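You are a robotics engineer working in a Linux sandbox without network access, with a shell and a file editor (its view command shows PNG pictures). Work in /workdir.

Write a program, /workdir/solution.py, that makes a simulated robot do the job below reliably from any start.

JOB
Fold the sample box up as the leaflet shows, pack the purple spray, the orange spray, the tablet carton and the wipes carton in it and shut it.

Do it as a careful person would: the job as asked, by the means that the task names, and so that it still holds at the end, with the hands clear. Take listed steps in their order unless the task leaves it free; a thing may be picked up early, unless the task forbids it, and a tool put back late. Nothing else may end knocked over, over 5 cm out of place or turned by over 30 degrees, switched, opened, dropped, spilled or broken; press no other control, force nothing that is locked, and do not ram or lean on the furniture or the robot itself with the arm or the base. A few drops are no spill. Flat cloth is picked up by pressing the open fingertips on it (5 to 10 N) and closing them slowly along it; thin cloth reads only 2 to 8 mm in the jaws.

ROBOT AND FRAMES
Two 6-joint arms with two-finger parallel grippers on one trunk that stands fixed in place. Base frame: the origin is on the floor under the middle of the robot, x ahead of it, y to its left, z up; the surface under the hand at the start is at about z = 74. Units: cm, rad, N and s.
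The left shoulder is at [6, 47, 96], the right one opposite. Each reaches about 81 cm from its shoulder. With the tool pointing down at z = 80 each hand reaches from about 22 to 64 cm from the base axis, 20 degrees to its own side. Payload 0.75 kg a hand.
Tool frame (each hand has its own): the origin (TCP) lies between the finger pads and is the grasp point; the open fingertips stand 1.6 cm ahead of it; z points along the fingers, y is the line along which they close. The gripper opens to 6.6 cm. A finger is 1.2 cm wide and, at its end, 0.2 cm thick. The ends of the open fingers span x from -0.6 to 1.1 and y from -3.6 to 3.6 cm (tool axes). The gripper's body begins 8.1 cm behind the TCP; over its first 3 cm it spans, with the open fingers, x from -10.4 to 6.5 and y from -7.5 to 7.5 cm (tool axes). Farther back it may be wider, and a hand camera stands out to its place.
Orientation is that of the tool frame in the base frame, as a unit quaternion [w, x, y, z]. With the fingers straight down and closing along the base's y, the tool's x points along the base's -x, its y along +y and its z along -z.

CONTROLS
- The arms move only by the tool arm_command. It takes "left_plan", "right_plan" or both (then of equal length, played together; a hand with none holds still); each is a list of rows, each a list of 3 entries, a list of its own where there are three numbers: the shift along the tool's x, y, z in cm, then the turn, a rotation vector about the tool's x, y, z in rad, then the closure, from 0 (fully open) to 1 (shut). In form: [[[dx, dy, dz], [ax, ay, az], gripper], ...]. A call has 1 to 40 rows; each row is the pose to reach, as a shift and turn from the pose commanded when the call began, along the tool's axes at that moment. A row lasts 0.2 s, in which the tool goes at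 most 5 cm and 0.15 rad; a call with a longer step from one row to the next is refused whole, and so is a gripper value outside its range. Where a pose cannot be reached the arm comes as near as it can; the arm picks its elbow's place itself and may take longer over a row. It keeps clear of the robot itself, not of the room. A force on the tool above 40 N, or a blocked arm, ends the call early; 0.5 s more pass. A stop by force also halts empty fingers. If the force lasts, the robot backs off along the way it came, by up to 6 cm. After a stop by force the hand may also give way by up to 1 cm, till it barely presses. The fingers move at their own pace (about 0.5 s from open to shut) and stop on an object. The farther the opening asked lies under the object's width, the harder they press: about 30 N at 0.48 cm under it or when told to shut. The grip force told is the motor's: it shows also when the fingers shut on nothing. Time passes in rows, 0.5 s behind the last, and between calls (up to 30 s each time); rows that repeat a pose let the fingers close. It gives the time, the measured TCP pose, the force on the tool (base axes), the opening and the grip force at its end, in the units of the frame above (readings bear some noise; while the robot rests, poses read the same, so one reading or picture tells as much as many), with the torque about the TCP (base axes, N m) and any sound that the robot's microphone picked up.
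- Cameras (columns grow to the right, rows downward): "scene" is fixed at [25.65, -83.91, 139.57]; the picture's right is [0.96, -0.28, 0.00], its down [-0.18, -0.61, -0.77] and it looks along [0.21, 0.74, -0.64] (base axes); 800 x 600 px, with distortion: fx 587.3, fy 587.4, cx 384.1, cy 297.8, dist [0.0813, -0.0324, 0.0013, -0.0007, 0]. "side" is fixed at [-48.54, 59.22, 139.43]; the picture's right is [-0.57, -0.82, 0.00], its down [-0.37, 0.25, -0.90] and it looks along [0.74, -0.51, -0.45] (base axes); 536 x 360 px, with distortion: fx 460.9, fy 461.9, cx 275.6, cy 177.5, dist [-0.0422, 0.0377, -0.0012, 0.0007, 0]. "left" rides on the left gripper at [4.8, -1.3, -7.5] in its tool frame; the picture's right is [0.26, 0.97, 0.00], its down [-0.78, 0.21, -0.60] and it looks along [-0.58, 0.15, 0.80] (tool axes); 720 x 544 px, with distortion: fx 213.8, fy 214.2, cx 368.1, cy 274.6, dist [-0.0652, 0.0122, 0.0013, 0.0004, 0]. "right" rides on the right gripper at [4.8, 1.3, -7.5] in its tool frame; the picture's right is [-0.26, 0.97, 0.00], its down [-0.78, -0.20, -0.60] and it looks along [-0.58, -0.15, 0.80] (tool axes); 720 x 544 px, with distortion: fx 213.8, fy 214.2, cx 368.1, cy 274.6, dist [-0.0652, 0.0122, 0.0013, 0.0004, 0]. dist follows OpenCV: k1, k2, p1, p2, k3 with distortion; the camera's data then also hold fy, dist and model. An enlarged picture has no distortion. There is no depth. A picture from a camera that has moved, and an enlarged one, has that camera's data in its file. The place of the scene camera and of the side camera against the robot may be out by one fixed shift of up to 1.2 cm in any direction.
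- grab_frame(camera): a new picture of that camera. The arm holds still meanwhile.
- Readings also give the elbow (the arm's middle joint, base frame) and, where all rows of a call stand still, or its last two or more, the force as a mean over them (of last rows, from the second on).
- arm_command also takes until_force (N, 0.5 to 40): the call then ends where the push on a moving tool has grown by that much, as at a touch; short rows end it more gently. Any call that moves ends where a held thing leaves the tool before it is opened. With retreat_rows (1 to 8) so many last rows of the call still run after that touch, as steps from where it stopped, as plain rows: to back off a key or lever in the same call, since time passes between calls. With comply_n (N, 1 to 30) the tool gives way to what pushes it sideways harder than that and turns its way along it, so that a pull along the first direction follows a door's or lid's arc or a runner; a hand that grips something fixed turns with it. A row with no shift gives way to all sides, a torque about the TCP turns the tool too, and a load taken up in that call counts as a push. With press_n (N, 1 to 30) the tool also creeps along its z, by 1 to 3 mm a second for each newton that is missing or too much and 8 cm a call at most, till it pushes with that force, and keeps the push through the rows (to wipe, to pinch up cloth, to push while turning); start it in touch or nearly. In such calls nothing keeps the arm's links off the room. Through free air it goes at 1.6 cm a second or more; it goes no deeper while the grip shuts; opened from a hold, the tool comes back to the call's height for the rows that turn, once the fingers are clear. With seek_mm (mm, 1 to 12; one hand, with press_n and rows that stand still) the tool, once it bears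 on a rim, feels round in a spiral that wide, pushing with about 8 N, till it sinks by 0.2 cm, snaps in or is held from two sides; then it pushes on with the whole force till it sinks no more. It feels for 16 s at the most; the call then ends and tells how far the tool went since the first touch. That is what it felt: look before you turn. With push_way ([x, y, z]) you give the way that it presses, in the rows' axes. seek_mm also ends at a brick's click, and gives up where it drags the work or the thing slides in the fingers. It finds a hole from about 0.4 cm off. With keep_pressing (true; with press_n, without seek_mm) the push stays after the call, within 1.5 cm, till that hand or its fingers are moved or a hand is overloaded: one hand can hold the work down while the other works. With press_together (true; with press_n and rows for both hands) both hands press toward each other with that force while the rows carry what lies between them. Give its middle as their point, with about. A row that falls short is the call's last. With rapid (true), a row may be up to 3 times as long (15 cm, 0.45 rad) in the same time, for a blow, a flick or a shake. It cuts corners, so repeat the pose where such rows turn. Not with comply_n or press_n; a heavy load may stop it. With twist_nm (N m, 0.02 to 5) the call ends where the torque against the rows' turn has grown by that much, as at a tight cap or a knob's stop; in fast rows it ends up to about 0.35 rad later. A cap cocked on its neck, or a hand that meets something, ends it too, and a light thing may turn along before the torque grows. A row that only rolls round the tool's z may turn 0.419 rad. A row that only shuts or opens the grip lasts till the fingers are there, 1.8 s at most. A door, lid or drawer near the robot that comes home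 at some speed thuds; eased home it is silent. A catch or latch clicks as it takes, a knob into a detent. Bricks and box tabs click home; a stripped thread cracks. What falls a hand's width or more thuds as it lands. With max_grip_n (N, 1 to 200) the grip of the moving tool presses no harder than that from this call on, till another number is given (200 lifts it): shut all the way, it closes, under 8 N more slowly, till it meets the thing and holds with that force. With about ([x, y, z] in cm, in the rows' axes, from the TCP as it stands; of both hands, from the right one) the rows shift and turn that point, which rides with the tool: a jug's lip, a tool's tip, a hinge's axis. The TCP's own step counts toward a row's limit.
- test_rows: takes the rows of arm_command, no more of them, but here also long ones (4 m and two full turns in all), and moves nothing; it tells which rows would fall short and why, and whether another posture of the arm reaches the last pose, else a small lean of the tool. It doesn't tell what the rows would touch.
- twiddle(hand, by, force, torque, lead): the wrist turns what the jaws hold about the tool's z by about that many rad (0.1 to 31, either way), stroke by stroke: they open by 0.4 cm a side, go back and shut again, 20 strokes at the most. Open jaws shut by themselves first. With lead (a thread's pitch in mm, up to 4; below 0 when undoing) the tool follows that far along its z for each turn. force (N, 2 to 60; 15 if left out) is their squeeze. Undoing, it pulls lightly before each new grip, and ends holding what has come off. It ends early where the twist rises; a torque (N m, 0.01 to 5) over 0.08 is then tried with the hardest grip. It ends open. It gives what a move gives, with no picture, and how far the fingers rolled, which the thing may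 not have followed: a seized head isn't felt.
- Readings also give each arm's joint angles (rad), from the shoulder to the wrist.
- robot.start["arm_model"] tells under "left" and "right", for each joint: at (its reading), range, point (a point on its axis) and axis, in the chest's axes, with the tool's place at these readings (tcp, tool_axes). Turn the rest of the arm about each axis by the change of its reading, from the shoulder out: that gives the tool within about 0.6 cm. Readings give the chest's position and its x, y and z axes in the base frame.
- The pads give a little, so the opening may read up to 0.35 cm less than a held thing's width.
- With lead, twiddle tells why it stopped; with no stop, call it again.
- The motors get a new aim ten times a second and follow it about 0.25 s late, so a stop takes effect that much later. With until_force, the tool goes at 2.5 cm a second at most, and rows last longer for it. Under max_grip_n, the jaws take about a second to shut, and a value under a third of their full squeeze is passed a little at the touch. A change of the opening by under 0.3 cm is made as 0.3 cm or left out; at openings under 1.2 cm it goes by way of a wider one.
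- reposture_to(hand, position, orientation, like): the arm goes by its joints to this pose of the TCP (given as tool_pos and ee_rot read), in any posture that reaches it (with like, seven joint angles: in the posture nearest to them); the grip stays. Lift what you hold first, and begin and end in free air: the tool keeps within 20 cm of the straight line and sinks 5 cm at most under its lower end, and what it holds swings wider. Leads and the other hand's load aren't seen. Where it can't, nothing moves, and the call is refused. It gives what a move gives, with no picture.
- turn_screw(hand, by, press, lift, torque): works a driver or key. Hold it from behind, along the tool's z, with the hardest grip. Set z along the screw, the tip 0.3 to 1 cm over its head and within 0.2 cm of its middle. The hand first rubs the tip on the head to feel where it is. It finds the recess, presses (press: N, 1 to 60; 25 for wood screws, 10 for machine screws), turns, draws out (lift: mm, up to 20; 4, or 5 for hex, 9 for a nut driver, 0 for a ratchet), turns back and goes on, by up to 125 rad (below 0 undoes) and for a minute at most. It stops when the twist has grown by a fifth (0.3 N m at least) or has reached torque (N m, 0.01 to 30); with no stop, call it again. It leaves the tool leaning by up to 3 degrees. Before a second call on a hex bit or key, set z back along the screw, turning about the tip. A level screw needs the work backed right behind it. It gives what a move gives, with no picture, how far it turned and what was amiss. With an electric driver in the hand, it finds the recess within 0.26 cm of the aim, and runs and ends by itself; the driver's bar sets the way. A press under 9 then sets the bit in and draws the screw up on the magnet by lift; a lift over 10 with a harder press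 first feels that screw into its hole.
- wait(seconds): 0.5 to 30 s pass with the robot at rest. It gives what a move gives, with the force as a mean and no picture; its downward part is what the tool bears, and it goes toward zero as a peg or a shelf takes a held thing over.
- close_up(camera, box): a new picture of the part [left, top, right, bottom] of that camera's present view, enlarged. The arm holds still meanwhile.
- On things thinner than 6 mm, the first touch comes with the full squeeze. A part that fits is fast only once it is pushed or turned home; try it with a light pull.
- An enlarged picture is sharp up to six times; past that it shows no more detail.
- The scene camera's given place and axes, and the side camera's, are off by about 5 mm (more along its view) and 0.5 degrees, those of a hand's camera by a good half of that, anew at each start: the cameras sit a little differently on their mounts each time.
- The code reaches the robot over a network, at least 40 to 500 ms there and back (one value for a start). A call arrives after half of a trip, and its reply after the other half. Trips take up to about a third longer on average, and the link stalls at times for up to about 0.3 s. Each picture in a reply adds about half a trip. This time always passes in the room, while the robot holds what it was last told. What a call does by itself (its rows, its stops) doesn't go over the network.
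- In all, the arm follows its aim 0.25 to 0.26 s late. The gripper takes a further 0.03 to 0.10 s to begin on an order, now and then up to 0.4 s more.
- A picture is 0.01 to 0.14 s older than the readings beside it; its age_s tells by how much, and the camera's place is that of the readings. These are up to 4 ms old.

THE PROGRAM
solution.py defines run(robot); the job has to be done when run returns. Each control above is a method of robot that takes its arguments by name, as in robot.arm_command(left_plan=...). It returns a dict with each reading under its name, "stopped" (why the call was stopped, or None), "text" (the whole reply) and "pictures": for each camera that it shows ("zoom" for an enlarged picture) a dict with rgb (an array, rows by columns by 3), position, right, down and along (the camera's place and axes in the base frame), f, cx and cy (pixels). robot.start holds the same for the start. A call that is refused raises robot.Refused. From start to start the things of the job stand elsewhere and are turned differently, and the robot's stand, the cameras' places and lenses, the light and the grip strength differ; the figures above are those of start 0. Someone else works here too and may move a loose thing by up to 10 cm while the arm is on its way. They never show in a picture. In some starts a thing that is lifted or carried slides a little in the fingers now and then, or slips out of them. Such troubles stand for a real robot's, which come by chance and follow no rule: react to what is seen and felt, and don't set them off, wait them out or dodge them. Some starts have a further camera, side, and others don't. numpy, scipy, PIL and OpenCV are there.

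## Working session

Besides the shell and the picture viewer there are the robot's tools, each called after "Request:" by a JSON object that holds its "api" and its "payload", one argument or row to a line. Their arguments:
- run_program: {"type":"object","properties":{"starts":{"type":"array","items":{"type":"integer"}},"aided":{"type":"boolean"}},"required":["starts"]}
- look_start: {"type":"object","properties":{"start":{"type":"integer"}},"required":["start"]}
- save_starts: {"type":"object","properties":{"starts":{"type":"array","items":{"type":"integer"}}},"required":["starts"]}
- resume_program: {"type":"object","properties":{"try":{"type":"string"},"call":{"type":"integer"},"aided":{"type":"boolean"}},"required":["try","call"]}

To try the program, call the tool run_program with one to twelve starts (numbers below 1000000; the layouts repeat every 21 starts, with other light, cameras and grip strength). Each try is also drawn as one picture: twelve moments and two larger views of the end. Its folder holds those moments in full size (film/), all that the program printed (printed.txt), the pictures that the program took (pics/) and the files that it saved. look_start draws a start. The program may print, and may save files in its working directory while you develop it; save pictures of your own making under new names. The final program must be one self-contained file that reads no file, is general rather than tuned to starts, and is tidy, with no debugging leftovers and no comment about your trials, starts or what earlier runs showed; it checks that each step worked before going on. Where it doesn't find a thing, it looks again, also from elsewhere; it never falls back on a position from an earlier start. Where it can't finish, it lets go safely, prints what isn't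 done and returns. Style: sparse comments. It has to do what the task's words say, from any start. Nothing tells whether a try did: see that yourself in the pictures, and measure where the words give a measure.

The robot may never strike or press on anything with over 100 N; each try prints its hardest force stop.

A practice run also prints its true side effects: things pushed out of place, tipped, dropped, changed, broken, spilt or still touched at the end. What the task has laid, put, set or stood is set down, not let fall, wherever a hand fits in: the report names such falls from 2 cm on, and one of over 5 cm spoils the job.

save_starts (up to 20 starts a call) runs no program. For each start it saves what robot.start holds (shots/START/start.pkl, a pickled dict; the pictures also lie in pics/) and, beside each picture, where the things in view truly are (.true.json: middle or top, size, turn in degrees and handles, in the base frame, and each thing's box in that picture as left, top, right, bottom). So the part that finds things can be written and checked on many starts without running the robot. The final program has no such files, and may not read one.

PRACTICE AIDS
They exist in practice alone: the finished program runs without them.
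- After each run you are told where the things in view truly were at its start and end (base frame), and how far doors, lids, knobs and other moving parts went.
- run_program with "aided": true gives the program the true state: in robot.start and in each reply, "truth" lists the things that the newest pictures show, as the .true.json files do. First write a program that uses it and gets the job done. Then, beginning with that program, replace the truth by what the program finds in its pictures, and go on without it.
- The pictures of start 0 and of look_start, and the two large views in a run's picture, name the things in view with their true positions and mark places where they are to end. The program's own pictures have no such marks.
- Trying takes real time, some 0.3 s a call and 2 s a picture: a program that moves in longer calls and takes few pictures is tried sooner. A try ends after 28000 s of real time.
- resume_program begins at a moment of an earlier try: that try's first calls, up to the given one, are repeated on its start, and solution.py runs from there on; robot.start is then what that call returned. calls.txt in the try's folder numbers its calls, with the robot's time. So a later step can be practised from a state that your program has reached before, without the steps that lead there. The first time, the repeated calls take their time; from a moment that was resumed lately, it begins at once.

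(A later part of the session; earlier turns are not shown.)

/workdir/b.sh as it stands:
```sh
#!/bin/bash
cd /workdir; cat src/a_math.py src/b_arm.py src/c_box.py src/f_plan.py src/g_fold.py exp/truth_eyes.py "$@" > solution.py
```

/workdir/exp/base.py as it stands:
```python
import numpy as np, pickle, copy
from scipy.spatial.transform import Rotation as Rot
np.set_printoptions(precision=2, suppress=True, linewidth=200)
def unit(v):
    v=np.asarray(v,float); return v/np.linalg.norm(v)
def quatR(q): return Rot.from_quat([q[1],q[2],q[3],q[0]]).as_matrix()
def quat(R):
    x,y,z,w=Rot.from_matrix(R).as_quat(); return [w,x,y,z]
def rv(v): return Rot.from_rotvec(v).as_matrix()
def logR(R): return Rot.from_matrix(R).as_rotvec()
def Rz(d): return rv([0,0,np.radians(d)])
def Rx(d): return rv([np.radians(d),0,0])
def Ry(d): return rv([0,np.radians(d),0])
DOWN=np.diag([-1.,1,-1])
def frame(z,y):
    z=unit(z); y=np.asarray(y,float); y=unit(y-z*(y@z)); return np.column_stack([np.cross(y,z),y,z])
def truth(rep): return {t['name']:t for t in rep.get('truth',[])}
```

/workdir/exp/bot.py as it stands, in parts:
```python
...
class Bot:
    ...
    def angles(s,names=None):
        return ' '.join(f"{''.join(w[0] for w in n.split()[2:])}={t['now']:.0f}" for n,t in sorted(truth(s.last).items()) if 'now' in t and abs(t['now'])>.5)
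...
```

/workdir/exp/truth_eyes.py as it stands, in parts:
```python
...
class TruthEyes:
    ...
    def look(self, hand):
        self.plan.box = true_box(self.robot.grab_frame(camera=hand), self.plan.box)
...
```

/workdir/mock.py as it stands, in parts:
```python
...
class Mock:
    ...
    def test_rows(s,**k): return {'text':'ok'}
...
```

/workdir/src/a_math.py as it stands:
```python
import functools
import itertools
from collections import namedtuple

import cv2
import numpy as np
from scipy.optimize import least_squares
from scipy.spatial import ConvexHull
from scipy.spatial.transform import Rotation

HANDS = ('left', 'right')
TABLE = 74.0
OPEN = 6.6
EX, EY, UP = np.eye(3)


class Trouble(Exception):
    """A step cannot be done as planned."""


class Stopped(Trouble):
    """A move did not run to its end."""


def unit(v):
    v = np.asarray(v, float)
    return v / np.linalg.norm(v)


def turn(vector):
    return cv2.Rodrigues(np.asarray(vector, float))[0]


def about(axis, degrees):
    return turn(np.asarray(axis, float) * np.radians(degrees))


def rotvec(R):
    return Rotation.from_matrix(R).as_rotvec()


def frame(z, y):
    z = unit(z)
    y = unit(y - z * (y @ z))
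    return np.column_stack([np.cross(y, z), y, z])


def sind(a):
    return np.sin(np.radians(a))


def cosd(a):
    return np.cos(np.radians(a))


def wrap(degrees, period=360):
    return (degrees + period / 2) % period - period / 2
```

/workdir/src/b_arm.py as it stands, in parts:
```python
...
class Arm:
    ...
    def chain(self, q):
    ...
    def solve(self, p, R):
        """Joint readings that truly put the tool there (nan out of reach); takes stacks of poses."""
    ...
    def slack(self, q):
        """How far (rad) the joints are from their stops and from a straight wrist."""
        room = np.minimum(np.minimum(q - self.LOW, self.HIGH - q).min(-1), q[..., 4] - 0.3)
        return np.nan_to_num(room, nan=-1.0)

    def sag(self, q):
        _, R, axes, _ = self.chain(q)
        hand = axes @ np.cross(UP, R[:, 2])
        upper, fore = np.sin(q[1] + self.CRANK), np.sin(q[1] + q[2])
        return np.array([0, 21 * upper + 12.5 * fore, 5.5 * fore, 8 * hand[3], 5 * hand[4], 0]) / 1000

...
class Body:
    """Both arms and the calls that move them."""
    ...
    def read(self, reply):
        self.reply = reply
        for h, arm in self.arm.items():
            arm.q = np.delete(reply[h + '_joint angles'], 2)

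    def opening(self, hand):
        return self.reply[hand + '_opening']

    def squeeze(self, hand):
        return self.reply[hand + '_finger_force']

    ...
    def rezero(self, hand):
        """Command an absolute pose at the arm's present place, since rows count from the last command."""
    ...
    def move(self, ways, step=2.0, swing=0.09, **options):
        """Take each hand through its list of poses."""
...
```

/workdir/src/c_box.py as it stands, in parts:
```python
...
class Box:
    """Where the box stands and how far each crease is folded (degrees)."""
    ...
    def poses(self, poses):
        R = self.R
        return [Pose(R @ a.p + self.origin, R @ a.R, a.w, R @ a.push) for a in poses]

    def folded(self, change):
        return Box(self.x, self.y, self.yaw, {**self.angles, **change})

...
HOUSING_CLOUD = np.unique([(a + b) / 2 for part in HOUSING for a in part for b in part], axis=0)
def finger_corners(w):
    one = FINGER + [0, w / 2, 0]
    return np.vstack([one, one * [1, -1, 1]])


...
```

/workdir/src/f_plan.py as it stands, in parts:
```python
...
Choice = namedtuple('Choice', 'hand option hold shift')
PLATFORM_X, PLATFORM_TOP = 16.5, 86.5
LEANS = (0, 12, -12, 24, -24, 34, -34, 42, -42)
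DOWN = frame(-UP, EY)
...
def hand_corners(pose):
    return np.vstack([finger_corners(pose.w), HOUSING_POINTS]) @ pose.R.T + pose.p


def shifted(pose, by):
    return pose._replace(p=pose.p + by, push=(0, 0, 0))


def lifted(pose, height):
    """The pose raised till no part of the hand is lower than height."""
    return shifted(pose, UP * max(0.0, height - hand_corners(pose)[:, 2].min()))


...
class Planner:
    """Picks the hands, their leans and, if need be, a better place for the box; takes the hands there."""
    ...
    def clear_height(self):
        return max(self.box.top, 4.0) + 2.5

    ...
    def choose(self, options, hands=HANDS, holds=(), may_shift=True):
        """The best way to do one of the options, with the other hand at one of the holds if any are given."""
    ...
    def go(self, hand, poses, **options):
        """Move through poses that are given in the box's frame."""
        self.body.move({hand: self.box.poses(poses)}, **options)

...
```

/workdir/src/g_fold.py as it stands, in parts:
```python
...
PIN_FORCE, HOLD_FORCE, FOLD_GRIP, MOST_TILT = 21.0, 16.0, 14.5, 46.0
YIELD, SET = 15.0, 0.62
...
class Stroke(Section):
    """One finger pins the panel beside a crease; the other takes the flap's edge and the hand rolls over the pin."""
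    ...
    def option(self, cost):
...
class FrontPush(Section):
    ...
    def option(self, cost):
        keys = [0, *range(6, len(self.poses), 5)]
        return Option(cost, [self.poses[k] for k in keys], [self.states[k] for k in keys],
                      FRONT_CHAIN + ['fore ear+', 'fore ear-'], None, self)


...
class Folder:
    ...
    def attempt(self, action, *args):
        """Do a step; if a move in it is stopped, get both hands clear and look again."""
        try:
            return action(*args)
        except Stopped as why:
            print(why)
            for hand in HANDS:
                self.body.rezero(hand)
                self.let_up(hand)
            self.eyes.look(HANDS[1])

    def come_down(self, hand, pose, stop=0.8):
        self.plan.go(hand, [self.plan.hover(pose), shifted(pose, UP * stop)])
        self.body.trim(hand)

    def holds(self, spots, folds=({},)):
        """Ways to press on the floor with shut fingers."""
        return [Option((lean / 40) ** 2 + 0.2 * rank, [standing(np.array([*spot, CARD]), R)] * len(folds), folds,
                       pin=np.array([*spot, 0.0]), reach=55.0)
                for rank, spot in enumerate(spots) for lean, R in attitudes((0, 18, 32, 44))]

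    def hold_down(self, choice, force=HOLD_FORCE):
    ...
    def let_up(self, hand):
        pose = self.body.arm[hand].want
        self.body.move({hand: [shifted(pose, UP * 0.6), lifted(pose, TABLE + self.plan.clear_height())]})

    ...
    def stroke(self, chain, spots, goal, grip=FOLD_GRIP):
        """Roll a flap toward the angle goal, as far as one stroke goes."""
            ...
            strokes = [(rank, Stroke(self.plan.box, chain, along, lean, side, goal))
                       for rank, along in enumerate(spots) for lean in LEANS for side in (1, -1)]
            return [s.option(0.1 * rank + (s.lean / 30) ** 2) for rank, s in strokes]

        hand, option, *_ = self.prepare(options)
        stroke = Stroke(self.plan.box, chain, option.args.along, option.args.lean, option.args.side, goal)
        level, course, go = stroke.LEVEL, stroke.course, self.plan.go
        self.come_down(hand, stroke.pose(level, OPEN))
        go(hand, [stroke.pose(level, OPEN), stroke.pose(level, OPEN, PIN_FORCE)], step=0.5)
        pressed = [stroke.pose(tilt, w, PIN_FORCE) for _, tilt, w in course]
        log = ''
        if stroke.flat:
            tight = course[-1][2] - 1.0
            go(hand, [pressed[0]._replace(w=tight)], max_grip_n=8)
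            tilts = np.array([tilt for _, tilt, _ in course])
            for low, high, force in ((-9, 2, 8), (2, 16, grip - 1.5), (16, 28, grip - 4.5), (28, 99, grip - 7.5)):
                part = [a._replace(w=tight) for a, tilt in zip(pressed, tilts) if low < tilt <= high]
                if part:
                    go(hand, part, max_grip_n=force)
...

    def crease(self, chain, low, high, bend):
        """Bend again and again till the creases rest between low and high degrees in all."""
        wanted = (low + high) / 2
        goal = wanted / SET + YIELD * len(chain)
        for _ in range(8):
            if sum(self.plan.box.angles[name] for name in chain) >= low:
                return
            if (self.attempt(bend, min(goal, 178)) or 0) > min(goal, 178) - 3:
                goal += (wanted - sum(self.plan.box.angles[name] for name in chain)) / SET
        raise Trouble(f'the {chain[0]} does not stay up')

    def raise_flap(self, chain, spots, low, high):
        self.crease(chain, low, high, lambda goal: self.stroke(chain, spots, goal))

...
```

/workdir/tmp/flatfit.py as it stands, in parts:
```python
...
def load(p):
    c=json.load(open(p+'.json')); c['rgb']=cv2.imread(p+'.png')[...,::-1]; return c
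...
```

```bash
cd /workdir && cat exp/truth_eyes.py exp/m1.py mock.py
```

```text
TRUE = {'front': 'front wall', 'rim': 'wall top', 'inner': 'inner wall', 'back': 'back wall', 'lid': 'lid', 'flap': 'lid flap'}
for m, sd in (('+', 'left'), ('-', 'right')):
    TRUE.update({'side' + m: sd + ' side', 'fore ear' + m: sd + ' front ear', 'rear ear' + m: sd + ' back ear', 'wing' + m: sd + ' lid wing'})
CAL9 = {'left': [-0.05, 0.49, 0.16, 0.06, -1.98, 0.02, -0.47, 0.07, 0.56, -0.36, 0.15, 0], 'right': [0.91, -0.19, -0.02, -2.82, -1.13, -1.08, -0.27, 0.09, 0.14, 0.11, 0.48, 0.04]}
np.set_printoptions(precision=2, suppress=True, linewidth=200)
def true_box(reply, old=None):
    T = {t['name']: t for t in reply.get('truth', [])}
    ang = dict(old.angles) if old else dict.fromkeys(CREASES, 0.)
    for k, n in TRUE.items():
        if 'sample box ' + n in T: ang[k] = T['sample box ' + n]['now']
    if 'sample box' not in T: return Box(old.x, old.y, old.yaw, ang)
    b = T['sample box']
    return Box(*b['centre'][:2], wrap(b['yaw'] - 180), ang)
def brief(box, names=None):
    return f'({box.x:.1f},{box.y:.1f},{box.yaw:.0f}) ' + ' '.join(f'{k}={v:.0f}' for k, v in box.angles.items() if (k in names if names else abs(v) > 1))
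class TruthEyes:
    def __init__(self, plan):
        self.plan, self.body, self.robot = plan, plan.body, plan.body.robot
        for h in HANDS: self.body.arm[h].calibrate(np.array(CAL9[h]) * ([np.pi / 180] * 6 + [1] * 3 + [np.pi / 180] * 3))
        plan.home = Box(38.3, -8.9, -4); plan.table_edge = 22.0
        plan.box = true_box(self.robot.start, Box(38.3, -8.9, -4, globals().get('ANGLES')))
    def look(self, hand):
        self.plan.box = true_box(self.robot.grab_frame(camera=hand), self.plan.box)
    def zoom(self, p=(0, 0, 2), half=70, cam='scene'):
        c = self.robot.start['pictures'].get(cam) or self.robot.grab_frame(camera=cam)['pictures'][cam]; v = self.plan.box.world(p) - c['position']
        u, w = c['cx'] + c['f'] * (v @ c['right']) / (v @ c['along']), c['cy'] + c['f'] * (v @ c['down']) / (v @ c['along'])
        self.plan.box = true_box(self.robot.close_up(camera=cam, box=[int(u - half), int(w - half * .75), int(u + half), int(w + half * .75)]), self.plan.box)
    def note(self, text, names=None):
        print(text, '|', brief(true_box(self.body.reply, self.plan.box), names))
    def angle(self, names):
        b = true_box(self.body.reply, self.plan.box); return round(sum(b.angles[n] for n in names))
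def run(robot):
    body = Body(robot); plan = Planner(body); eyes = TruthEyes(plan); f = Folder(plan, eyes)
    for m in '+-':
        f.raise_flap(['side' + m], (0, 3, -3, 5.5, -5.5), 81, 90)
    for ear in ('fore ear+', 'fore ear-', 'rear ear+', 'rear ear-'):
        f.fold_ear(ear)
    eyes.zoom()
    f.push_front()
    f.push_front()
    eyes.zoom()
"""kinematics-only stand-in to catch crashes and reach errors: python3 mock.py START [start.pkl]"""
import sys,json,runpy,os,pickle
exec(open('/workdir/exp/base.py').read()); exec(open('/workdir/exp/kin.py').read())
class Mock:
    class Refused(Exception): pass
    def __init__(s,n):
        s.start=pickle.load(open(f'/workdir/shots/{n}/start.pkl','rb')); T={}
        for c in ['scene','left','right','side']:
            for t in json.load(open(f'/workdir/shots/{n}/pics/000_{c}.true.json'))['things']: T[t['name']]=t
        s.start['truth']=list(T.values()); s.T=[]; s.t=0; s.K={h:Kin(h) for h in('left','right')}; s.calls=0
        s.cmd={h:(np.array(s.start[h+'_tool_pos']),DOWN) for h in s.K}; s.q={h:joints(s.start,h) for h in s.K}; s.g={h:0 for h in s.K}
    def rep(s):
        s.calls+=1; r={'stopped':None,'text':'time','time_s':round(s.t,1),'truth':s.T,'pictures':{}}
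        for h in s.K:
            q=s.q[h].copy(); q[1]+=0.018; p,R=s.K[h].fk(q)
            r.update({h+'_tool_pos':p.tolist(),h+'_ee_rot':quat(R),h+'_joint angles':np.insert(q,2,0).tolist(),h+'_force':[0,0,0],h+'_ft_torque':[0,0,0],h+'_opening':6.6*(1-s.g[h]),h+'_finger_force':0})
        return r
    def arm_command(s,left_plan=None,right_plan=None,**k):
        for h,P in(('left',left_plan),('right',right_plan)):
            if not P: continue
            assert 1<=len(P)<=40; p0,R0=s.cmd[h]; pp,RR=p0,R0
            for d,a,g in P:
                p,R=p0+R0@d,R0@rv(a); assert 0<=g<=1
                if np.linalg.norm(p-pp)>5 or np.linalg.norm(logR(RR.T@R))>.15: raise s.Refused(f'step {np.linalg.norm(p-pp)} {np.linalg.norm(logR(RR.T@R))}')
                q=s.K[h].ik(p,R,s.q[h]); assert q is not None,(h,p); s.q[h]=q; pp,RR=p,R; s.g[h]=g
            s.cmd[h]=(p,R); n=len(P)
        s.t+=n*.2+1; return s.rep()
    def reposture_to(s,hand,position,orientation,like=None):
        s.cmd[hand]=(np.array(position),quatR(orientation)); s.q[hand]=s.K[hand].ik(*s.cmd[hand]); assert s.q[hand] is not None; s.t+=2; return s.rep()
    def test_rows(s,**k): return {'text':'ok'}
    def wait(s,seconds): s.t+=seconds; return s.rep()
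    def grab_frame(s,camera): return {'pictures':{camera:s.start['pictures'][camera]},'truth':s.T}
    def close_up(s,camera,box): return {'pictures':{'zoom':s.start['pictures'][camera]},'truth':s.T}
if __name__=='__main__':
    m=Mock(int(sys.argv[1])); os.makedirs('/tmp/mk',exist_ok=True); os.chdir('/tmp/mk')
    runpy.run_path('/workdir/solution.py')['run'](m); print('mock ok',m.t,m.calls)
```

```bash
cd /workdir && python3 - <<'E'
import re
s=open('src/g_fold.py').read()
s=s.replace("""            for hand in HANDS:
                self.body.rezero(hand)
                self.let_up(hand)
            self.eyes.look(HANDS[1])
""","""            for hand in HANDS:
                self.get_clear(hand)
            self.eyes.look(HANDS[1])

    def get_clear(self, hand):
        for _ in range(4):
            self.body.rezero(hand)
            pose = self.body.arm[hand].want
            if self.body.squeeze(hand) > 2 and self.body.opening(hand) > 0.2:
                pose = pose._replace(w=min(self.body.opening(hand) + 0.8, OPEN))
            try:
                return self.body.move({hand: [shifted(pose, UP * 0.5), lifted(pose, TABLE + self.plan.clear_height())]})
            except Stopped as why:
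                print(why)
""")
s=s.replace("""        go(hand, [stroke.pose(level, OPEN), stroke.pose(level, OPEN, PIN_FORCE)], step=0.5)
        pressed = [stroke.pose(tilt, w, PIN_FORCE) for _, tilt, w in course]
""","""        press = PIN_FORCE if stroke.flat else HOLD_FORCE
        go(hand, [stroke.pose(level, OPEN), stroke.pose(level, OPEN, press)], step=0.5)
        pressed = [stroke.pose(tilt, w, press) for _, tilt, w in course]
""")
s=s.replace("""    def crease(self, chain, low, high, bend):""","""    def crease(self, chain, low, high, bend, most=178):""")
s=s.replace("""            if (self.attempt(bend, min(goal, 178)) or 0) > min(goal, 178) - 3:
                goal += (wanted - sum(self.plan.box.angles[name] for name in chain)) / SET
""","""            if (self.attempt(bend, min(goal, most)) or 0) > min(goal, most) - 3:
                goal = min(goal, most) + (wanted - sum(self.plan.box.angles[name] for name in chain)) / SET
                most += 4
""")
s=s.replace("""    def raise_flap(self, chain, spots, low, high):
        self.crease(chain, low, high, lambda goal: self.stroke(chain, spots, goal))""","""    def raise_flap(self, chain, spots, low, high, most=178):
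        self.crease(chain, low, high, lambda goal: self.stroke(chain, spots, goal), most)""")
open('src/g_fold.py','w').write(s)
s=open('exp/m1.py').read()
s=s.replace("81, 90)","76, 86, 146)")
open('exp/m1.py','w').write(s)
E
./b.sh exp/m1.py && timeout 500 python3 mock.py 9 | tail -5 | cut -c1-200
```

```text
  91,75 op 2.7552654873566707 N 0  | (36.8,-8.8,-4) front=8 rim=12 inner=12 side+=81 side-=81 fore ear+=89 fore ear-=89
  91,90 op 1.0139431459561994 N 0  | (36.8,-8.8,-4) front=8 rim=12 inner=12 side+=81 side-=81 fore ear+=89 fore ear-=89
  pinch op 0.2999999999999997 N 0 ['right_force', 'right_ft_torque', 'right_opening', 'right_finger_force'] | (36.8,-8.8,-4) front=8 rim=12 inner=12
left front | (36.8,-8.8,-4) front=90 rim=90 inner=90
mock ok 437.5999999999999 159
```

Request:
{"api": "run_program", "payload": {
  "starts": [9],
  "aided": true
}}

```text
start 9: the program crashed; ended at 157 s after 176 calls; force stops 0; side effects: none; picture: runs/031_start9/film.png
truly, at the start (base frame, cm): sample box middle [38.3, -8.9, 74.1], turned 176.0 degrees; purple spray middle [27.6, 26.2, 76.1], turned -92.0 degrees; sample box inside top [38.3, -9.1, 74.3], turned 176.0 degrees; orange spray middle [27.4, 19.8, 76.1], turned -92.0 degrees; tablet carton middle [50.3, 14.1, 75.1], turned 4.0 degrees; wipes carton middle [51.7, 25.2, 75.0], turned 37.0 degrees; bottle rest middle [27.4, 23.0, 74.6], turned -92.0 degrees; sample box right side middle [26.3, -8.1, 74.1], turned to 0.0 degrees (shut 90.0, open 0.0); sample box right front ear middle [27.0, 2.6, 74.1], turned to -0.0 degrees (shut 90.0, open 0.0); sample box inner wall middle [39.4, 7.0, 74.1], turned to 0.0 degrees (shut 90.0, open 0.0); sample box right back ear middle [25.6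, -18.6, 74.1], turned to 0.0 degrees (shut 90.0, open 0.0); sample box front wall middle [39.0, 1.6, 74.1], turned to -0.0 degrees (shut 90.0, open 0.0); sample box wall top middle [39.2, 4.4, 74.1], turned to -0.0 degrees (shut 90.0, open 0.0); sample box back wall middle [37.6, -19.5, 74.1], turned to -0.0 degrees (shut 90.0, open 0.0); sample box left side middle [50.3, -9.7, 74.1], turned to 0.0 degrees (shut 90.0, open 0.0); sample box right lid wing middle [25.9, -29.1, 74.1], turned to 0.0 degrees (shut 90.0, open 0.0)
truly, at the end (base frame, cm): sample box middle [36.5, -8.7, 74.2], turned 177.0 degrees; purple spray middle [27.6, 26.2, 76.1], turned -92.0 degrees; sample box inside top [36.5, -8.9, 74.3], turned 177.0 degrees; orange spray middle [27.4, 19.8, 76.1], turned -92.0 degrees; tablet carton middle [50.3, 14.1, 75.1], turned 4.0 degrees; wipes carton middle [51.7, 25.2, 75.0], turned 37.0 degrees; sample box right side middle [24.4, -8.0, 74.2], turned to 0.1 degrees (shut 90.0, open 0.0); sample box right back ear middle [23.9, -18.5, 74.2], turned to 0.0 degrees (shut 90.0, open 0.0); sample box right front ear middle [25.0, 2.7, 74.2], turned to 0.1 degrees (shut 90.0, open 0.0); sample box back wall middle [35.9, -19.3, 74.2], turned to -0.0 degrees (shut 90.0, open 0.0); sample box front wall middle [37.1, 1.9, 74.2], turned to 0.0 degrees (shut 90.0, open 0.0); sample box wall top middle [37.2, 4.6, 74.2], turned to -0.0 degrees (shut 90.0, open 0.0); sample box inner wall middle [37.4, 7.3, 74.2], turned to -0.0 degrees (shut 90.0, open 0.0); sample box right lid wing middle [24.3, -29.0, 74.2], turned to 0.0 degrees (shut 90.0, open 0.0); sample box left side middle [46.6, -9.3, 76.5], turned to 77.1 degrees (shut 90.0, open 0.0); sample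 box lid middle [35.3, -29.3, 74.1], turned to 0.0 degrees (shut 90.0, open 0.0)
truly, parts that move: sample box right side turns from 90 (shut) to 0 (open) degrees: 0 at the start, 0 to 0.1 on the way, 0.1 at the end; sample box right front ear turns from 90 (shut) to 0 (open) degrees: -0 at the start, -0 to 0.1 on the way, 0.1 at the end; sample box inner wall turns from 90 (shut) to 0 (open) degrees: 0 at the start, 0 to 0 on the way, -0 at the end; sample box right back ear turns from 90 (shut) to 0 (open) degrees: 0 at the start, 0 to 0 on the way, 0 at the end; sample box front wall turns from 90 (shut) to 0 (open) degrees: -0 at the start, -0 to 0.1 on the way, 0 at the end; sample box wall top turns from 90 (shut) to 0 (open) degrees: -0 at the start, -0 to -0 on the way, -0 at the end; sample box back wall turns from 90 (shut) to 0 (open) degrees: -0 at the start, -0.1 to 0.1 on the way, -0 at the end; sample box left side turns from 90 (shut) to 0 (open) degrees: 0 at the start, 0 to 143.8 on the way, 77.1 at the end
0 rad; no clear posture reaches the last pose from here; it does with the tool turned by [0.035, 0.262, 0.052] rad about the base axes)
a move would fall short: right hand would fall short: row 5 (row 5: the arm would meet the robot's body; short by 0.6 cm and 0.0 rad; no clear posture reaches the last pose from here; it does with the tool turned by [0.035, 0.262, 0.052] rad about the base axes)
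a move would fall short: right hand would fall short: row 5 (row 5: the arm would meet the robot's body; short by 0.6 cm and 0.0 rad; no clear posture reaches the last pose from here; it does with the tool turned by [0.035, 0.262, 0.052] rad about the base axes)
a move would fall short: right hand would fall short: row 5 (row 5: the arm would meet the robot's body; short by 0.6 cm and 0.0 rad; no clear posture reaches the last pose from here; it does with the tool turned by [0.035, 0.262, 0.052] rad about the base axes)
a move would fall short: right hand would fall short: row 5 (row 5: the arm would meet the robot's body; short by 0.6 cm and 0.0 rad; no clear posture reaches the last pose from here; it does with the tool turned by [0.035, 0.262, 0.052] rad about the base axes)
a move would fall short: right hand would fall short: row 5 (row 5: the arm would meet the robot's body; short by 0.6 cm and 0.0 rad; no clear posture reaches the last pose from here; it does with the tool turned by [0.035, 0.262, 0.052] rad about the base axes)
a move would fall short: right hand would fall short: row 5 (row 5: the arm would meet the robot's body; short by 0.6 cm and 0.0 rad; no clear posture reaches the last pose from here; it does with the tool turned by [0.035, 0.262, 0.052] rad about the base axes)
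Traceback (most recent call last):
  File "solution.py", line 970, in run
    f.raise_flap(['side' + m], (0, 3, -3, 5.5, -5.5), 76, 86, 146)
    ~~~~~~~~~~~~^^^^^^^^^^^^^^^^^^^^^^^^^^^^^^^^^^^^^^^^^^^^^^^^^^
  File "solution.py", line 871, in raise_flap
    self.crease(chain, low, high, lambda goal: self.stroke(chain, spots, goal), most)
    ~~~~~~~~~~~^^^^^^^^^^^^^^^^^^^^^^^^^^^^^^^^^^^^^^^^^^^^^^^^^^^^^^^^^^^^^^^^^^^^^^
  File "solution.py", line 868, in crease
    raise Trouble(f'the {chain[0]} does not stay up')
<run_path>.Trouble: the side- does not stay up
```

```bash
cd /workdir && cut -c1-220 runs/031_start9/printed.txt | head -8; grep -n "" runs/031_start9/calls.txt | sed -n '60,110p' | cut -c1-110
```

```text
right lean 0 plan 62 5/5.96/9N 24/5.85/12N 38/5.66/9N 59/5.29/5N | (29.8,-8.5,1) side+=26
right lean 0 plan 128 121/1.29(1.75)/0N | (28.6,-8.6,0) side+=65
right lean 0 plan 146 143/2.33(2.45)/6N | (28.3,-8.6,0) side+=78
a move would fall short: right hand would fall short: row 5 (row 5: the arm would meet the robot's body; short by 0.6 cm and 0.0 rad; no clear posture reaches the last pose from here; it does with the tool turned by [0.0
a move would fall short: right hand would fall short: row 5 (row 5: the arm would meet the robot's body; short by 0.6 cm and 0.0 rad; no clear posture reaches the last pose from here; it does with the tool turned by [0.0
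a move would fall short: right hand would fall short: row 5 (row 5: the arm would meet the robot's body; short by 0.6 cm and 0.0 rad; no clear posture reaches the last pose from here; it does with the tool turned by [0.0
a move would fall short: right hand would fall short: row 5 (row 5: the arm would meet the robot's body; short by 0.6 cm and 0.0 rad; no clear posture reaches the last pose from here; it does with the tool turned by [0.0
a move would fall short: right hand would fall short: row 5 (row 5: the arm would meet the robot's body; short by 0.6 cm and 0.0 rad; no clear posture reaches the last pose from here; it does with the tool turned by [0.0
60:60 69.0 s arm_command
61:61 69.3 s test_rows
62:62 70.9 s arm_command
63:63 71.0 s test_rows
64:64 78.4 s arm_command
65:65 78.6 s test_rows
66:66 86.2 s arm_command
67:67 86.3 s test_rows
68:68 88.1 s arm_command
69:69 88.3 s grab_frame
70:70 89.8 s reposture_to
71:71 90.0 s test_rows
72:72 93.9 s arm_command
73:73 94.0 s grab_frame
74:74 94.1 s test_rows
75:75 95.7 s arm_command
76:76 95.8 s test_rows
77:77 98.8 s arm_command
78:78 98.9 s test_rows
79:79 100.7 s arm_command
80:80 100.8 s grab_frame
81:81 102.0 s reposture_to
82:82 102.1 s test_rows
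83:83 106.2 s arm_command
84:84 106.3 s grab_frame
85:85 106.5 s test_rows
86:86 107.3 s reposture_to
87:87 107.4 s test_rows
88:88 108.4 s arm_command
89:89 109.2 s reposture_to
90:90 109.3 s test_rows
91:91 110.3 s arm_command
92:92 110.4 s grab_frame
93:93 111.6 s reposture_to
94:94 111.7 s test_rows
95:95 112.7 s arm_command
96:96 112.8 s grab_frame
97:97 113.0 s test_rows
98:98 113.8 s reposture_to
99:99 113.8 s test_rows
100:100 114.8 s arm_command
101:101 115.7 s reposture_to
102:102 115.8 s test_rows
103:103 116.8 s arm_command
104:104 116.9 s grab_frame
105:105 118.1 s reposture_to
106:106 118.2 s test_rows
107:107 119.2 s arm_command
108:108 119.3 s grab_frame
109:109 119.5 s test_rows
110:110 120.3 s reposture_to
```

```bash
cd /workdir && cat src/a_math.py src/b_arm.py src/c_box.py src/f_plan.py src/g_fold.py exp/truth_eyes.py > tmp/lib.py && cat > tmp/t1.py <<'E'
exec(open('/workdir/tmp/lib.py').read())
import pickle
class R: 
    start=pickle.load(open('/workdir/shots/9/start.pkl','rb'))
body=Body(R); plan=Planner(body); eyes=TruthEyes(plan)
plan.box=Box(36.5,-8.7,-3).folded({'side+':77})
strokes = [(rank, Stroke(plan.box, ['side-'], along, lean, side, 146)) for rank, along in enumerate((0,3,-3,5.5,-5.5)) for lean in LEANS for side in (1, -1)]
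c=plan.choose([s.option(0.1 * rank + (s.lean / 30) ** 2) for rank, s in strokes])
s=c.option.args; print(c.hand,s.along,s.lean,s.side,c.shift)
a=plan.box.poses(c.option.poses)[0]; print(a.p,a.R)
k=hand_corners(a); print(k[k[:,0]<20])
arm=body.arm[c.hand]; q=arm.solve(a.p,a.R); print(q, arm.chain(q)[:2], arm.chain(q-arm.sag(q))[0])
E
python3 tmp/t1.py; cat exp/m3.py exp/m2.py | head -60
```

```text
right 0 -12 -1 [0. 0. 0.]
[24.9  -8.1  75.76] [[ 0.04  1.    0.06]
 [ 0.98 -0.05  0.21]
 [ 0.21  0.05 -0.98]]
[[ 18.83 -11.12  78.64]
 [ 19.03  -6.23  79.68]
 [ 18.48 -11.76  80.02]
 [ 18.71  -6.09  81.23]
 [ 18.27 -11.34  82.66]
 [ 18.43  -7.43  83.49]
 [ 16.78 -11.14  82.5 ]
 [ 16.63 -11.67  85.04]
 [ 16.94  -7.43  83.29]
 [ 16.78  -7.96  85.83]
 [ 16.59 -13.04  84.24]
 [ 16.56 -13.14  84.73]
 [ 16.87  -6.39  85.66]
 [ 16.84  -6.49  86.15]
 [ 19.76 -16.74  97.17]]
[1.08 0.54 1.94 0.12 0.48 2.66] (array([25.35, -8.71, 75.5 ]), array([[ 0.12,  0.99,  0.04],
       [ 0.97, -0.12,  0.19],
       [ 0.2 ,  0.02, -0.98]])) [25.64 -8.18 76.53]
def run(robot):
    body = Body(robot); plan = Planner(body); eyes = TruthEyes(plan); f = Folder(plan, eyes); hand='right'
    def tell(tag):
        p = body.pose(hand); b = true_box(body.reply, plan.box); tips=[b.local(p.p+p.R@[.25,s*p.w/2,1.6])[[0,2]] for s in(1,-1)]
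        print(f'{tag} true {b.angles["side+"]} op {p.w} N {body.squeeze(hand)} F {np.round(body.reply[hand+"_force"])}',*tips, b.x)
    def outer(tilt, w, s, h, F=0, Y=-5):
        R = about(-EY, tilt) @ frame(-UP, -EX)
        return tip_pose(np.array([14.42+.2+s, Y, h]), R, w, -1, -UP*F)
    for w0 in (4.62, 4.75, 4.5):
        plan.travel(hand, plan.box.poses([plan.hover(outer(-6,w0,.5,0))])[0]); print('--',w0)
        f.come_down(hand, outer(-6,w0,.5,0)); w1 = w0 + (w0-body.opening(hand))
        plan.go(hand, [outer(-6,w0,.5,0), outer(-6,w0,.5,0,4), outer(-6,w0,-.7,0,4)], step=.4); tell('pushed')
        plan.go(hand, [outer(-3,w0,-.7,0,4),outer(0,w0,-.7,0,14)], swing=.02); tell('sunk')
        plan.go(hand, [outer(0,w0,-.7,0,14)._replace(w=3)], max_grip_n=12); tell('12N')
        st = Stroke(true_box(body.reply, plan.box), ['side+'], 5, 0, -1, 60); st.pin=np.array([-.7-.05,.15]); w=4.5
        for tilt in (4,10,18,28,38,48):
            plan.go(hand, [st.pose(tilt, w, 14)._replace(w=3)], max_grip_n=20, swing=.04); tell(tilt)
            if body.squeeze(hand)<2: break
        w=body.opening(hand); p=body.pose(hand)
        up=p._replace(p=p.p+UP*.4); op=Pose(up.p-p.R[:,1]*.5,p.R,w+1)
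        body.move({hand:[up,op,shifted(op,-5*p.R[:,2])]}); eyes.look(hand); print(brief(plan.box))
        if plan.box.angles['side+']>10: break
def run(robot):
    body = Body(robot); plan = Planner(body); eyes = TruthEyes(plan); f = Folder(plan, eyes); hand='right'
    def spy(pt):
        c = robot.grab_frame(camera='left')['pictures']['left'] if not hasattr(spy,'c') else spy.c; spy.c=c
        v = plan.box.world(pt) - c['position']; u, w = c['cx'] + c['f'] * (v @ c['right']) / (v @ c['along']), c['cy'] + c['f'] * (v @ c['down']) / (v @ c['along'])
        robot.close_up(camera='left', box=[int(u-60),int(w-45),int(u+60),int(w+45)])
    R = about(EX,-12) @ frame(-UP, EX)
    if R[1,0] < 0: R = about(EX,-12) @ frame(-UP, -EX)
    plan.travel('left', plan.box.poses([tip_pose(np.array([10,20,4.5]), R, OPEN)])[0])
    for grip, press, pin in ((12,14,None),(17,14,None),(17,14,-0.5)):
        st = Stroke(plan.box, ['side+'], 3, 0, 1, 60); level = st.level
        if pin: st.pin[0] = pin
        plan.travel(hand, plan.box.poses([plan.hover(st.pose(level, OPEN))])[0])
        f.come_down(hand, st.pose(level, OPEN))
        plan.go(hand, [st.pose(level, OPEN), st.pose(level, OPEN, press)], step=0.5)
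        e = st.width(st.edge, level)
        plan.go(hand, [st.pose(level, e, press)._replace(w=e-1)], max_grip_n=8); print('--',grip,press,st.pin, st.foot)
        for gain, tilt, w in st.course()[::3]:
            plan.go(hand, [st.pose(tilt, w, press)._replace(w=w-1.5)], max_grip_n=grip if gain>7 else 8)
            p = body.pose(hand); b = true_box(body.reply, plan.box); tips=[b.local(p.p+p.R@[.25,s*p.w/2,1.6])[[0,2]] for s in(-1,1)]
            print(f'{gain:.0f} tilt {tilt:.0f} true {b.angles["side+"]} op {p.w} N {body.squeeze(hand)} F {body.reply[hand+"_force"]}',*tips, b.x)
            if not pin: spy([11.5,st.foot[1],1])
            if body.squeeze(hand)<2: break
        away = st.leave(tilt); plan.go(hand, [st.pose(tilt, w, 5), *away, plan.hover(away[-1])]); eyes.look(hand); print(brief(plan.box))
```

```bash
cd /workdir && cat > exp/m6.py <<'E'
def run(robot):
    import pickle
    body = Body(robot); hand='right'; body.rezero(hand); arm=body.arm[hand]; p0,R0=arm.told; out=[]
    rng=np.random.default_rng(1)
    def ok(p,R):
        a=np.array([34,p[1],92.]); b=np.array([34,p[1],p[2]])
        rows=[[(R0.T@(x-p0)).tolist(), rotvec(R0.T@R).tolist(),0.] for x in (a,b,p)]
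        v=robot.test_rows(right_plan=rows); return not any('fall short' in k for k in v), v['text']
    n=0
    while len(out)<45 and n<400:
        n+=1
        R=about(EY,rng.uniform(-25,25))@about(EX,rng.uniform(-25,25))@about(UP,rng.choice([-90,90,0,90])+rng.uniform(-25,25))@DOWN
        y,z=rng.uniform(-25,2),rng.uniform(72,79)
        if min(arm.slack(arm.solve(np.array([x,y,z]),R)) for x in (34,28,20))<0.05: continue
        if not ok(np.array([33,y,z]),R)[0]: continue
        lo,hi=17,33
        for _ in range(7):
            m=(lo+hi)/2; good,t=ok(np.array([m,y,z]),R)
            if good: hi=m
            else: lo=m; why=t
        out.append((np.array([hi,y,z]),R,why))
    pickle.dump(out,open('plat.pkl','wb')); print(len(out))
E
./b.sh exp/m6.py
```

```text
(no output)
```

Request:
{"api": "run_program", "payload": {
  "starts": [9],
  "aided": true
}}

```text
start 9: the program ran to its end; ended at 38 s after 362 calls; force stops 0; side effects: none; picture: runs/032_start9/film.png
truly, at the start (base frame, cm): sample box middle [38.3, -8.9, 74.1], turned 176.0 degrees; purple spray middle [27.6, 26.2, 76.1], turned -92.0 degrees; sample box inside top [38.3, -9.1, 74.3], turned 176.0 degrees; orange spray middle [27.4, 19.8, 76.1], turned -92.0 degrees; tablet carton middle [50.3, 14.1, 75.1], turned 4.0 degrees; wipes carton middle [51.7, 25.2, 75.0], turned 37.0 degrees; bottle rest middle [27.4, 23.0, 74.6], turned -92.0 degrees; sample box right side middle [26.3, -8.1, 74.1], turned to 0.0 degrees (shut 90.0, open 0.0); sample box right front ear middle [27.0, 2.6, 74.1], turned to -0.0 degrees (shut 90.0, open 0.0); sample box inner wall middle [39.4, 7.0, 74.1], turned to 0.0 degrees (shut 90.0, open 0.0); sample box right back ear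 middle [25.6, -18.6, 74.1], turned to 0.0 degrees (shut 90.0, open 0.0); sample box front wall middle [39.0, 1.6, 74.1], turned to -0.0 degrees (shut 90.0, open 0.0); sample box wall top middle [39.2, 4.4, 74.1], turned to -0.0 degrees (shut 90.0, open 0.0); sample box back wall middle [37.6, -19.5, 74.1], turned to -0.0 degrees (shut 90.0, open 0.0); sample box left side middle [50.3, -9.7, 74.1], turned to 0.0 degrees (shut 90.0, open 0.0); sample box right lid wing middle [25.9, -29.1, 74.1], turned to 0.0 degrees (shut 90.0, open 0.0)
truly, at the end (base frame, cm): sample box middle [38.3, -8.9, 74.1], turned 176.0 degrees; purple spray middle [27.6, 26.2, 76.1], turned -92.0 degrees; sample box inside top [38.3, -9.1, 74.3], turned 176.0 degrees; orange spray middle [27.4, 19.8, 76.1], turned -92.0 degrees; tablet carton middle [50.3, 14.1, 75.1], turned 4.0 degrees; wipes carton middle [51.7, 25.2, 75.0], turned 37.0 degrees; bottle rest middle [27.4, 23.0, 74.6], turned -92.0 degrees; sample box right side middle [26.3, -8.1, 74.1], turned to 0.0 degrees (shut 90.0, open 0.0); sample box right front ear middle [27.0, 2.6, 74.1], turned to -0.0 degrees (shut 90.0, open 0.0); sample box inner wall middle [39.4, 7.0, 74.1], turned to 0.0 degrees (shut 90.0, open 0.0); sample box right back ear middle [25.6, -18.6, 74.1], turned to 0.0 degrees (shut 90.0, open 0.0); sample box front wall middle [39.0, 1.6, 74.1], turned to -0.0 degrees (shut 90.0, open 0.0); sample box wall top middle [39.2, 4.4, 74.1], turned to -0.0 degrees (shut 90.0, open 0.0); sample box back wall middle [37.6, -19.5, 74.1], turned to -0.0 degrees (shut 90.0, open 0.0); sample box right lid wing middle [25.9, -29.1, 74.1], turned to 0.0 degrees (shut 90.0, open 0.0); sample box left side middle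 [50.3, -9.7, 74.1], turned to 0.0 degrees (shut 90.0, open 0.0)
truly, parts that move: sample box right side turns from 90 (shut) to 0 (open) degrees: 0 at the start, 0 to 0 on the way, 0 at the end; sample box right front ear turns from 90 (shut) to 0 (open) degrees: -0 at the start, -0 to -0 on the way, -0 at the end; sample box inner wall turns from 90 (shut) to 0 (open) degrees: 0 at the start, 0 to 0 on the way, 0 at the end; sample box right back ear turns from 90 (shut) to 0 (open) degrees: 0 at the start, 0 to 0 on the way, 0 at the end; sample box front wall turns from 90 (shut) to 0 (open) degrees: -0 at the start, -0 to -0 on the way, -0 at the end; sample box wall top turns from 90 (shut) to 0 (open) degrees: -0 at the start, -0 to -0 on the way, -0 at the end; sample box back wall turns from 90 (shut) to 0 (open) degrees: -0 at the start, -0 to -0 on the way, -0 at the end; sample box left side turns from 90 (shut) to 0 (open) degrees: 0 at the start, 0 to 0 on the way, 0 at the end
45
```

```bash
cd /workdir && cat > tmp/t2.py <<'E'
exec(open('/workdir/tmp/lib.py').read())
import pickle,glob
out=pickle.load(open(glob.glob('runs/032_start9/**/plat.pkl',recursive=True)[0],'rb'))
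cloud=np.vstack([finger_corners(OPEN),HOUSING_CLOUD])
rows=[]
for p,R,why in out:
    k=cloud@R.T+p
    rows.append((p[1],p[2],p[0],[k[k[:,2]<t][:,0].min() for t in (82,84,86,88)],'body' in why, k[np.argmin(k[:,0]+99*(k[:,2]>86))], cloud[np.argmin(k[:,0]+99*(k[:,2]>86))]))
for r in sorted(rows,key=lambda r:r[0]): print(np.round(r[:3],1),np.round(r[3],1),int(r[4]),r[5].round(1),r[6].round(1))
E
python3 tmp/t2.py
```

```text
[-24.9  74.6  28.4] [16.9 16.9 16.9 16.9] 1 [ 16.9 -22.4  80.6] [ -3.4   7.6 -10.3]
[-24.3  76.7  21.9] [18.  17.5 17.5 17.2] 1 [ 17.5 -21.9  82.2] [-2.6  5.8 -3.8]
[-24.3  77.3  22.2] [18.4 17.7 17.7 17. ] 1 [ 17.7 -21.8  82.4] [ 2.4 -5.8 -3.8]
[-24.1  75.   23.1] [18.1 17.3 17.2 17.2] 1 [ 17.2 -23.9  84.2] [-1.9  7.6 -7.7]
[-23.6  77.8  24.1] [17.9 17.6 16.3 15.9] 1 [ 16.3 -20.9  85. ] [ 1.9 -7.6 -7.7]
[-22.8  73.5  23.9] [17.4 17.4 17.2 17.2] 1 [ 17.2 -19.9  84.1] [ 3.4  7.6 -9.8]
[-21.8  74.5  22.6] [17.7 17.7 17.4 17.4] 1 [ 17.4 -25.5  85.7] [ 3.4  7.6 -9.8]
[-21.   77.7  19.9] [17.9 17.6 17.5 15.4] 1 [ 17.5 -15.8  84. ] [ 2.8  6.  -5.3]
[-20.6  72.2  23.4] [17.6 17.6 17.6 17.6] 1 [ 17.6 -22.7  81.3] [ 1.9 -7.6 -7.7]
[-19.5  74.5  23.2] [19.6 17.3 17.3 17.3] 1 [ 17.3 -17.1  82.3] [ 6.5  2.7 -7.3]
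[-18.4  77.4  21.9] [17.9 17.7 17.7 17.3] 1 [ 17.7 -17.7  83.4] [-2.6  5.8 -3.8]
[-17.5  78.4  23.9] [19.7 17.5 17.5 16. ] 1 [ 17.5 -14.9  83.4] [ 2.8 -6.  -5.3]
[-17.4  77.8  26.4] [19.  17.2 16.4 16.4] 1 [ 16.4 -19.8  85.9] [  3.4   7.6 -10. ]
[-17.2  77.5  19. ] [17.6 17.6 15.1 15. ] 1 [ 15.1 -21.9  85.6] [ 6.5 -2.7 -7.3]
[-16.5  76.   27.4] [17.9 17.  16.9 16.9] 1 [ 16.9 -16.7  84.1] [  3.4   7.6 -10.3]
[-16.5  72.2  26. ] [17. 17. 17. 17.] 1 [ 17.  -15.4  81.8] [ -3.4   7.6 -10.3]
[-15.1  72.8  21.2] [16.9 16.9 16.9 16.9] 1 [ 16.9 -18.9  81.1] [ 6.5 -2.7 -7.3]
[-15.   75.3  22.1] [19.5 17.2 17.2 17.2] 1 [17.2 -9.3 82.1] [ 6.5  2.7 -7.3]
[-14.8  76.4  24.9] [19.  17.4 17.4 17.4] 1 [ 17.4 -15.3  84.4] [-1.9 -7.6 -7.7]
[-14.7  75.5  26.2] [19.4 17.2 17.2 17.2] 1 [ 17.2 -18.5  84.4] [  3.4   7.6 -10.3]
[-13.1  75.1  22.6] [17.5 17.5 17.  17. ] 1 [ 17.  -17.6  85.7] [-3.4 -7.6 -9.8]
[-12.8  72.9  24.9] [17.3 17.1 17.1 17.1] 1 [ 17.1 -13.3  83.2] [ 3.4  7.6 -9.8]
[-12.7  76.1  26.1] [19.2 17.6 17.1 17.1] 1 [17.1 -9.7 85.3] [ -3.4   7.6 -10.3]
[-11.8  73.5  23.8] [18.1 17.4 17.2 17.2] 1 [ 17.2 -12.2  84.5] [ 3.4  7.6 -9.8]
[-10.9  75.4  24.5] [19.  17.7 17.7 17.7] 1 [17.7 -7.  83.1] [-1.9  7.6 -7.7]
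[-10.7  75.2  23. ] [17.8 17.8 17.3 17.2] 1 [ 17.3 -10.3  84.6] [ 1.9  7.6 -7.7]
[-10.1  75.9  21.8] [19.6 16.9 16.6 16.6] 1 [16.6 -8.7 84.5] [ 6.5 -2.7 -7.3]
[-9.  73.8 28.4] [16.8 16.8 16.8 16.8] 1 [16.8 -9.3 80.3] [ -3.4   7.6 -10.3]
[-8.9 78.4 21.8] [17.8 17.8 17.7 17.7] 1 [17.7 -8.8 84.5] [ 2.4 -5.8 -3.8]
[-8.3 73.8 21.6] [17. 17. 17. 17.] 1 [17.  -3.3 81.3] [ 6.5  2.7 -7.3]
[-7.9 77.7 23.1] [19.2 17.8 17.7 16.9] 1 [17.7 -7.8 84.2] [ 2.8 -6.  -5.3]
[-7.9 74.7 24.8] [16.1 15.8 15.8 15.8] 1 [15.8 -7.6 82.9] [ 6.5 -2.7 -9.9]
[-6.8 76.  24.4] [18.4 17.3 17.3 17.1] 1 [17.3 -3.5 83.7] [ 1.9  7.6 -7.7]
[-6.3 77.8 23.9] [17.7 17.4 16.4 15.9] 1 [16.4 -7.1 85.9] [-1.9  7.6 -7.7]
[-6.2 72.9 27.1] [17.2 17.2 17.2 17.2] 1 [17.2 -0.9 80. ] [ -3.4   7.6 -10.3]
[-4.8 75.1 26.6] [16.3 16.3 16.3 16.3] 1 [16.3 -6.2 81.3] [ 6.5 -2.7 -9.9]
[-4.7 74.  26. ] [17.6 17.  17.  17. ] 1 [17.  -3.8 83.6] [  3.4   7.6 -10.3]
[-4.2 75.7 27.9] [17.6 17.  17.  17. ] 1 [17.  -6.3 82.9] [  3.4   7.6 -10.3]
[-4.1 75.7 27. ] [17.7 17.5 17.3 17.3] 1 [17.3 -3.8 84.8] [  3.4   7.6 -10.3]
[-3.5 76.7 23.9] [17.7 17.4 16.4 15.9] 1 [16.4 -4.3 84.7] [-1.9  7.6 -7.7]
[-3.3 73.3 22. ] [16.2 16.2 16.2 16.2] 1 [16.2 -6.  81.2] [ 6.5 -2.7 -7.3]
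[-2.4 74.  28.8] [17. 17. 17. 17.] 1 [17.  -1.9 80.1] [ -3.4   7.6 -10.3]
[ 1.1 75.2 25.2] [19.1 17.5 17.4 17.4] 1 [17.4  4.7 85.3] [  3.4  -7.6 -10.3]
[ 1.7 77.3 24.2] [19.8 16.1 15.7 15.7] 1 [15.7  1.7 86. ] [ 6.5 -2.7 -9.9]
[ 1.9 73.7 26.6] [17.6 17.1 17.1 17.1] 1 [17.1  0.2 82.7] [  3.4   7.6 -10.3]
```

```bash
cd /workdir && sed -i 's/PLATFORM_X, PLATFORM_TOP = 16.5, 86.5/PLATFORM_X, PLATFORM_TOP = 18.3, 87.0/' src/f_plan.py
(echo "ANGLES={**dict.fromkeys(CREASES,0.),'side+':78}"; cat exp/m1.py) > tmp/m.py && ./b.sh tmp/m.py && timeout 500 python3 mock.py 9 | tail -1 | cut -c1-200
```

```text
mock ok 459.9999999999998 169
```

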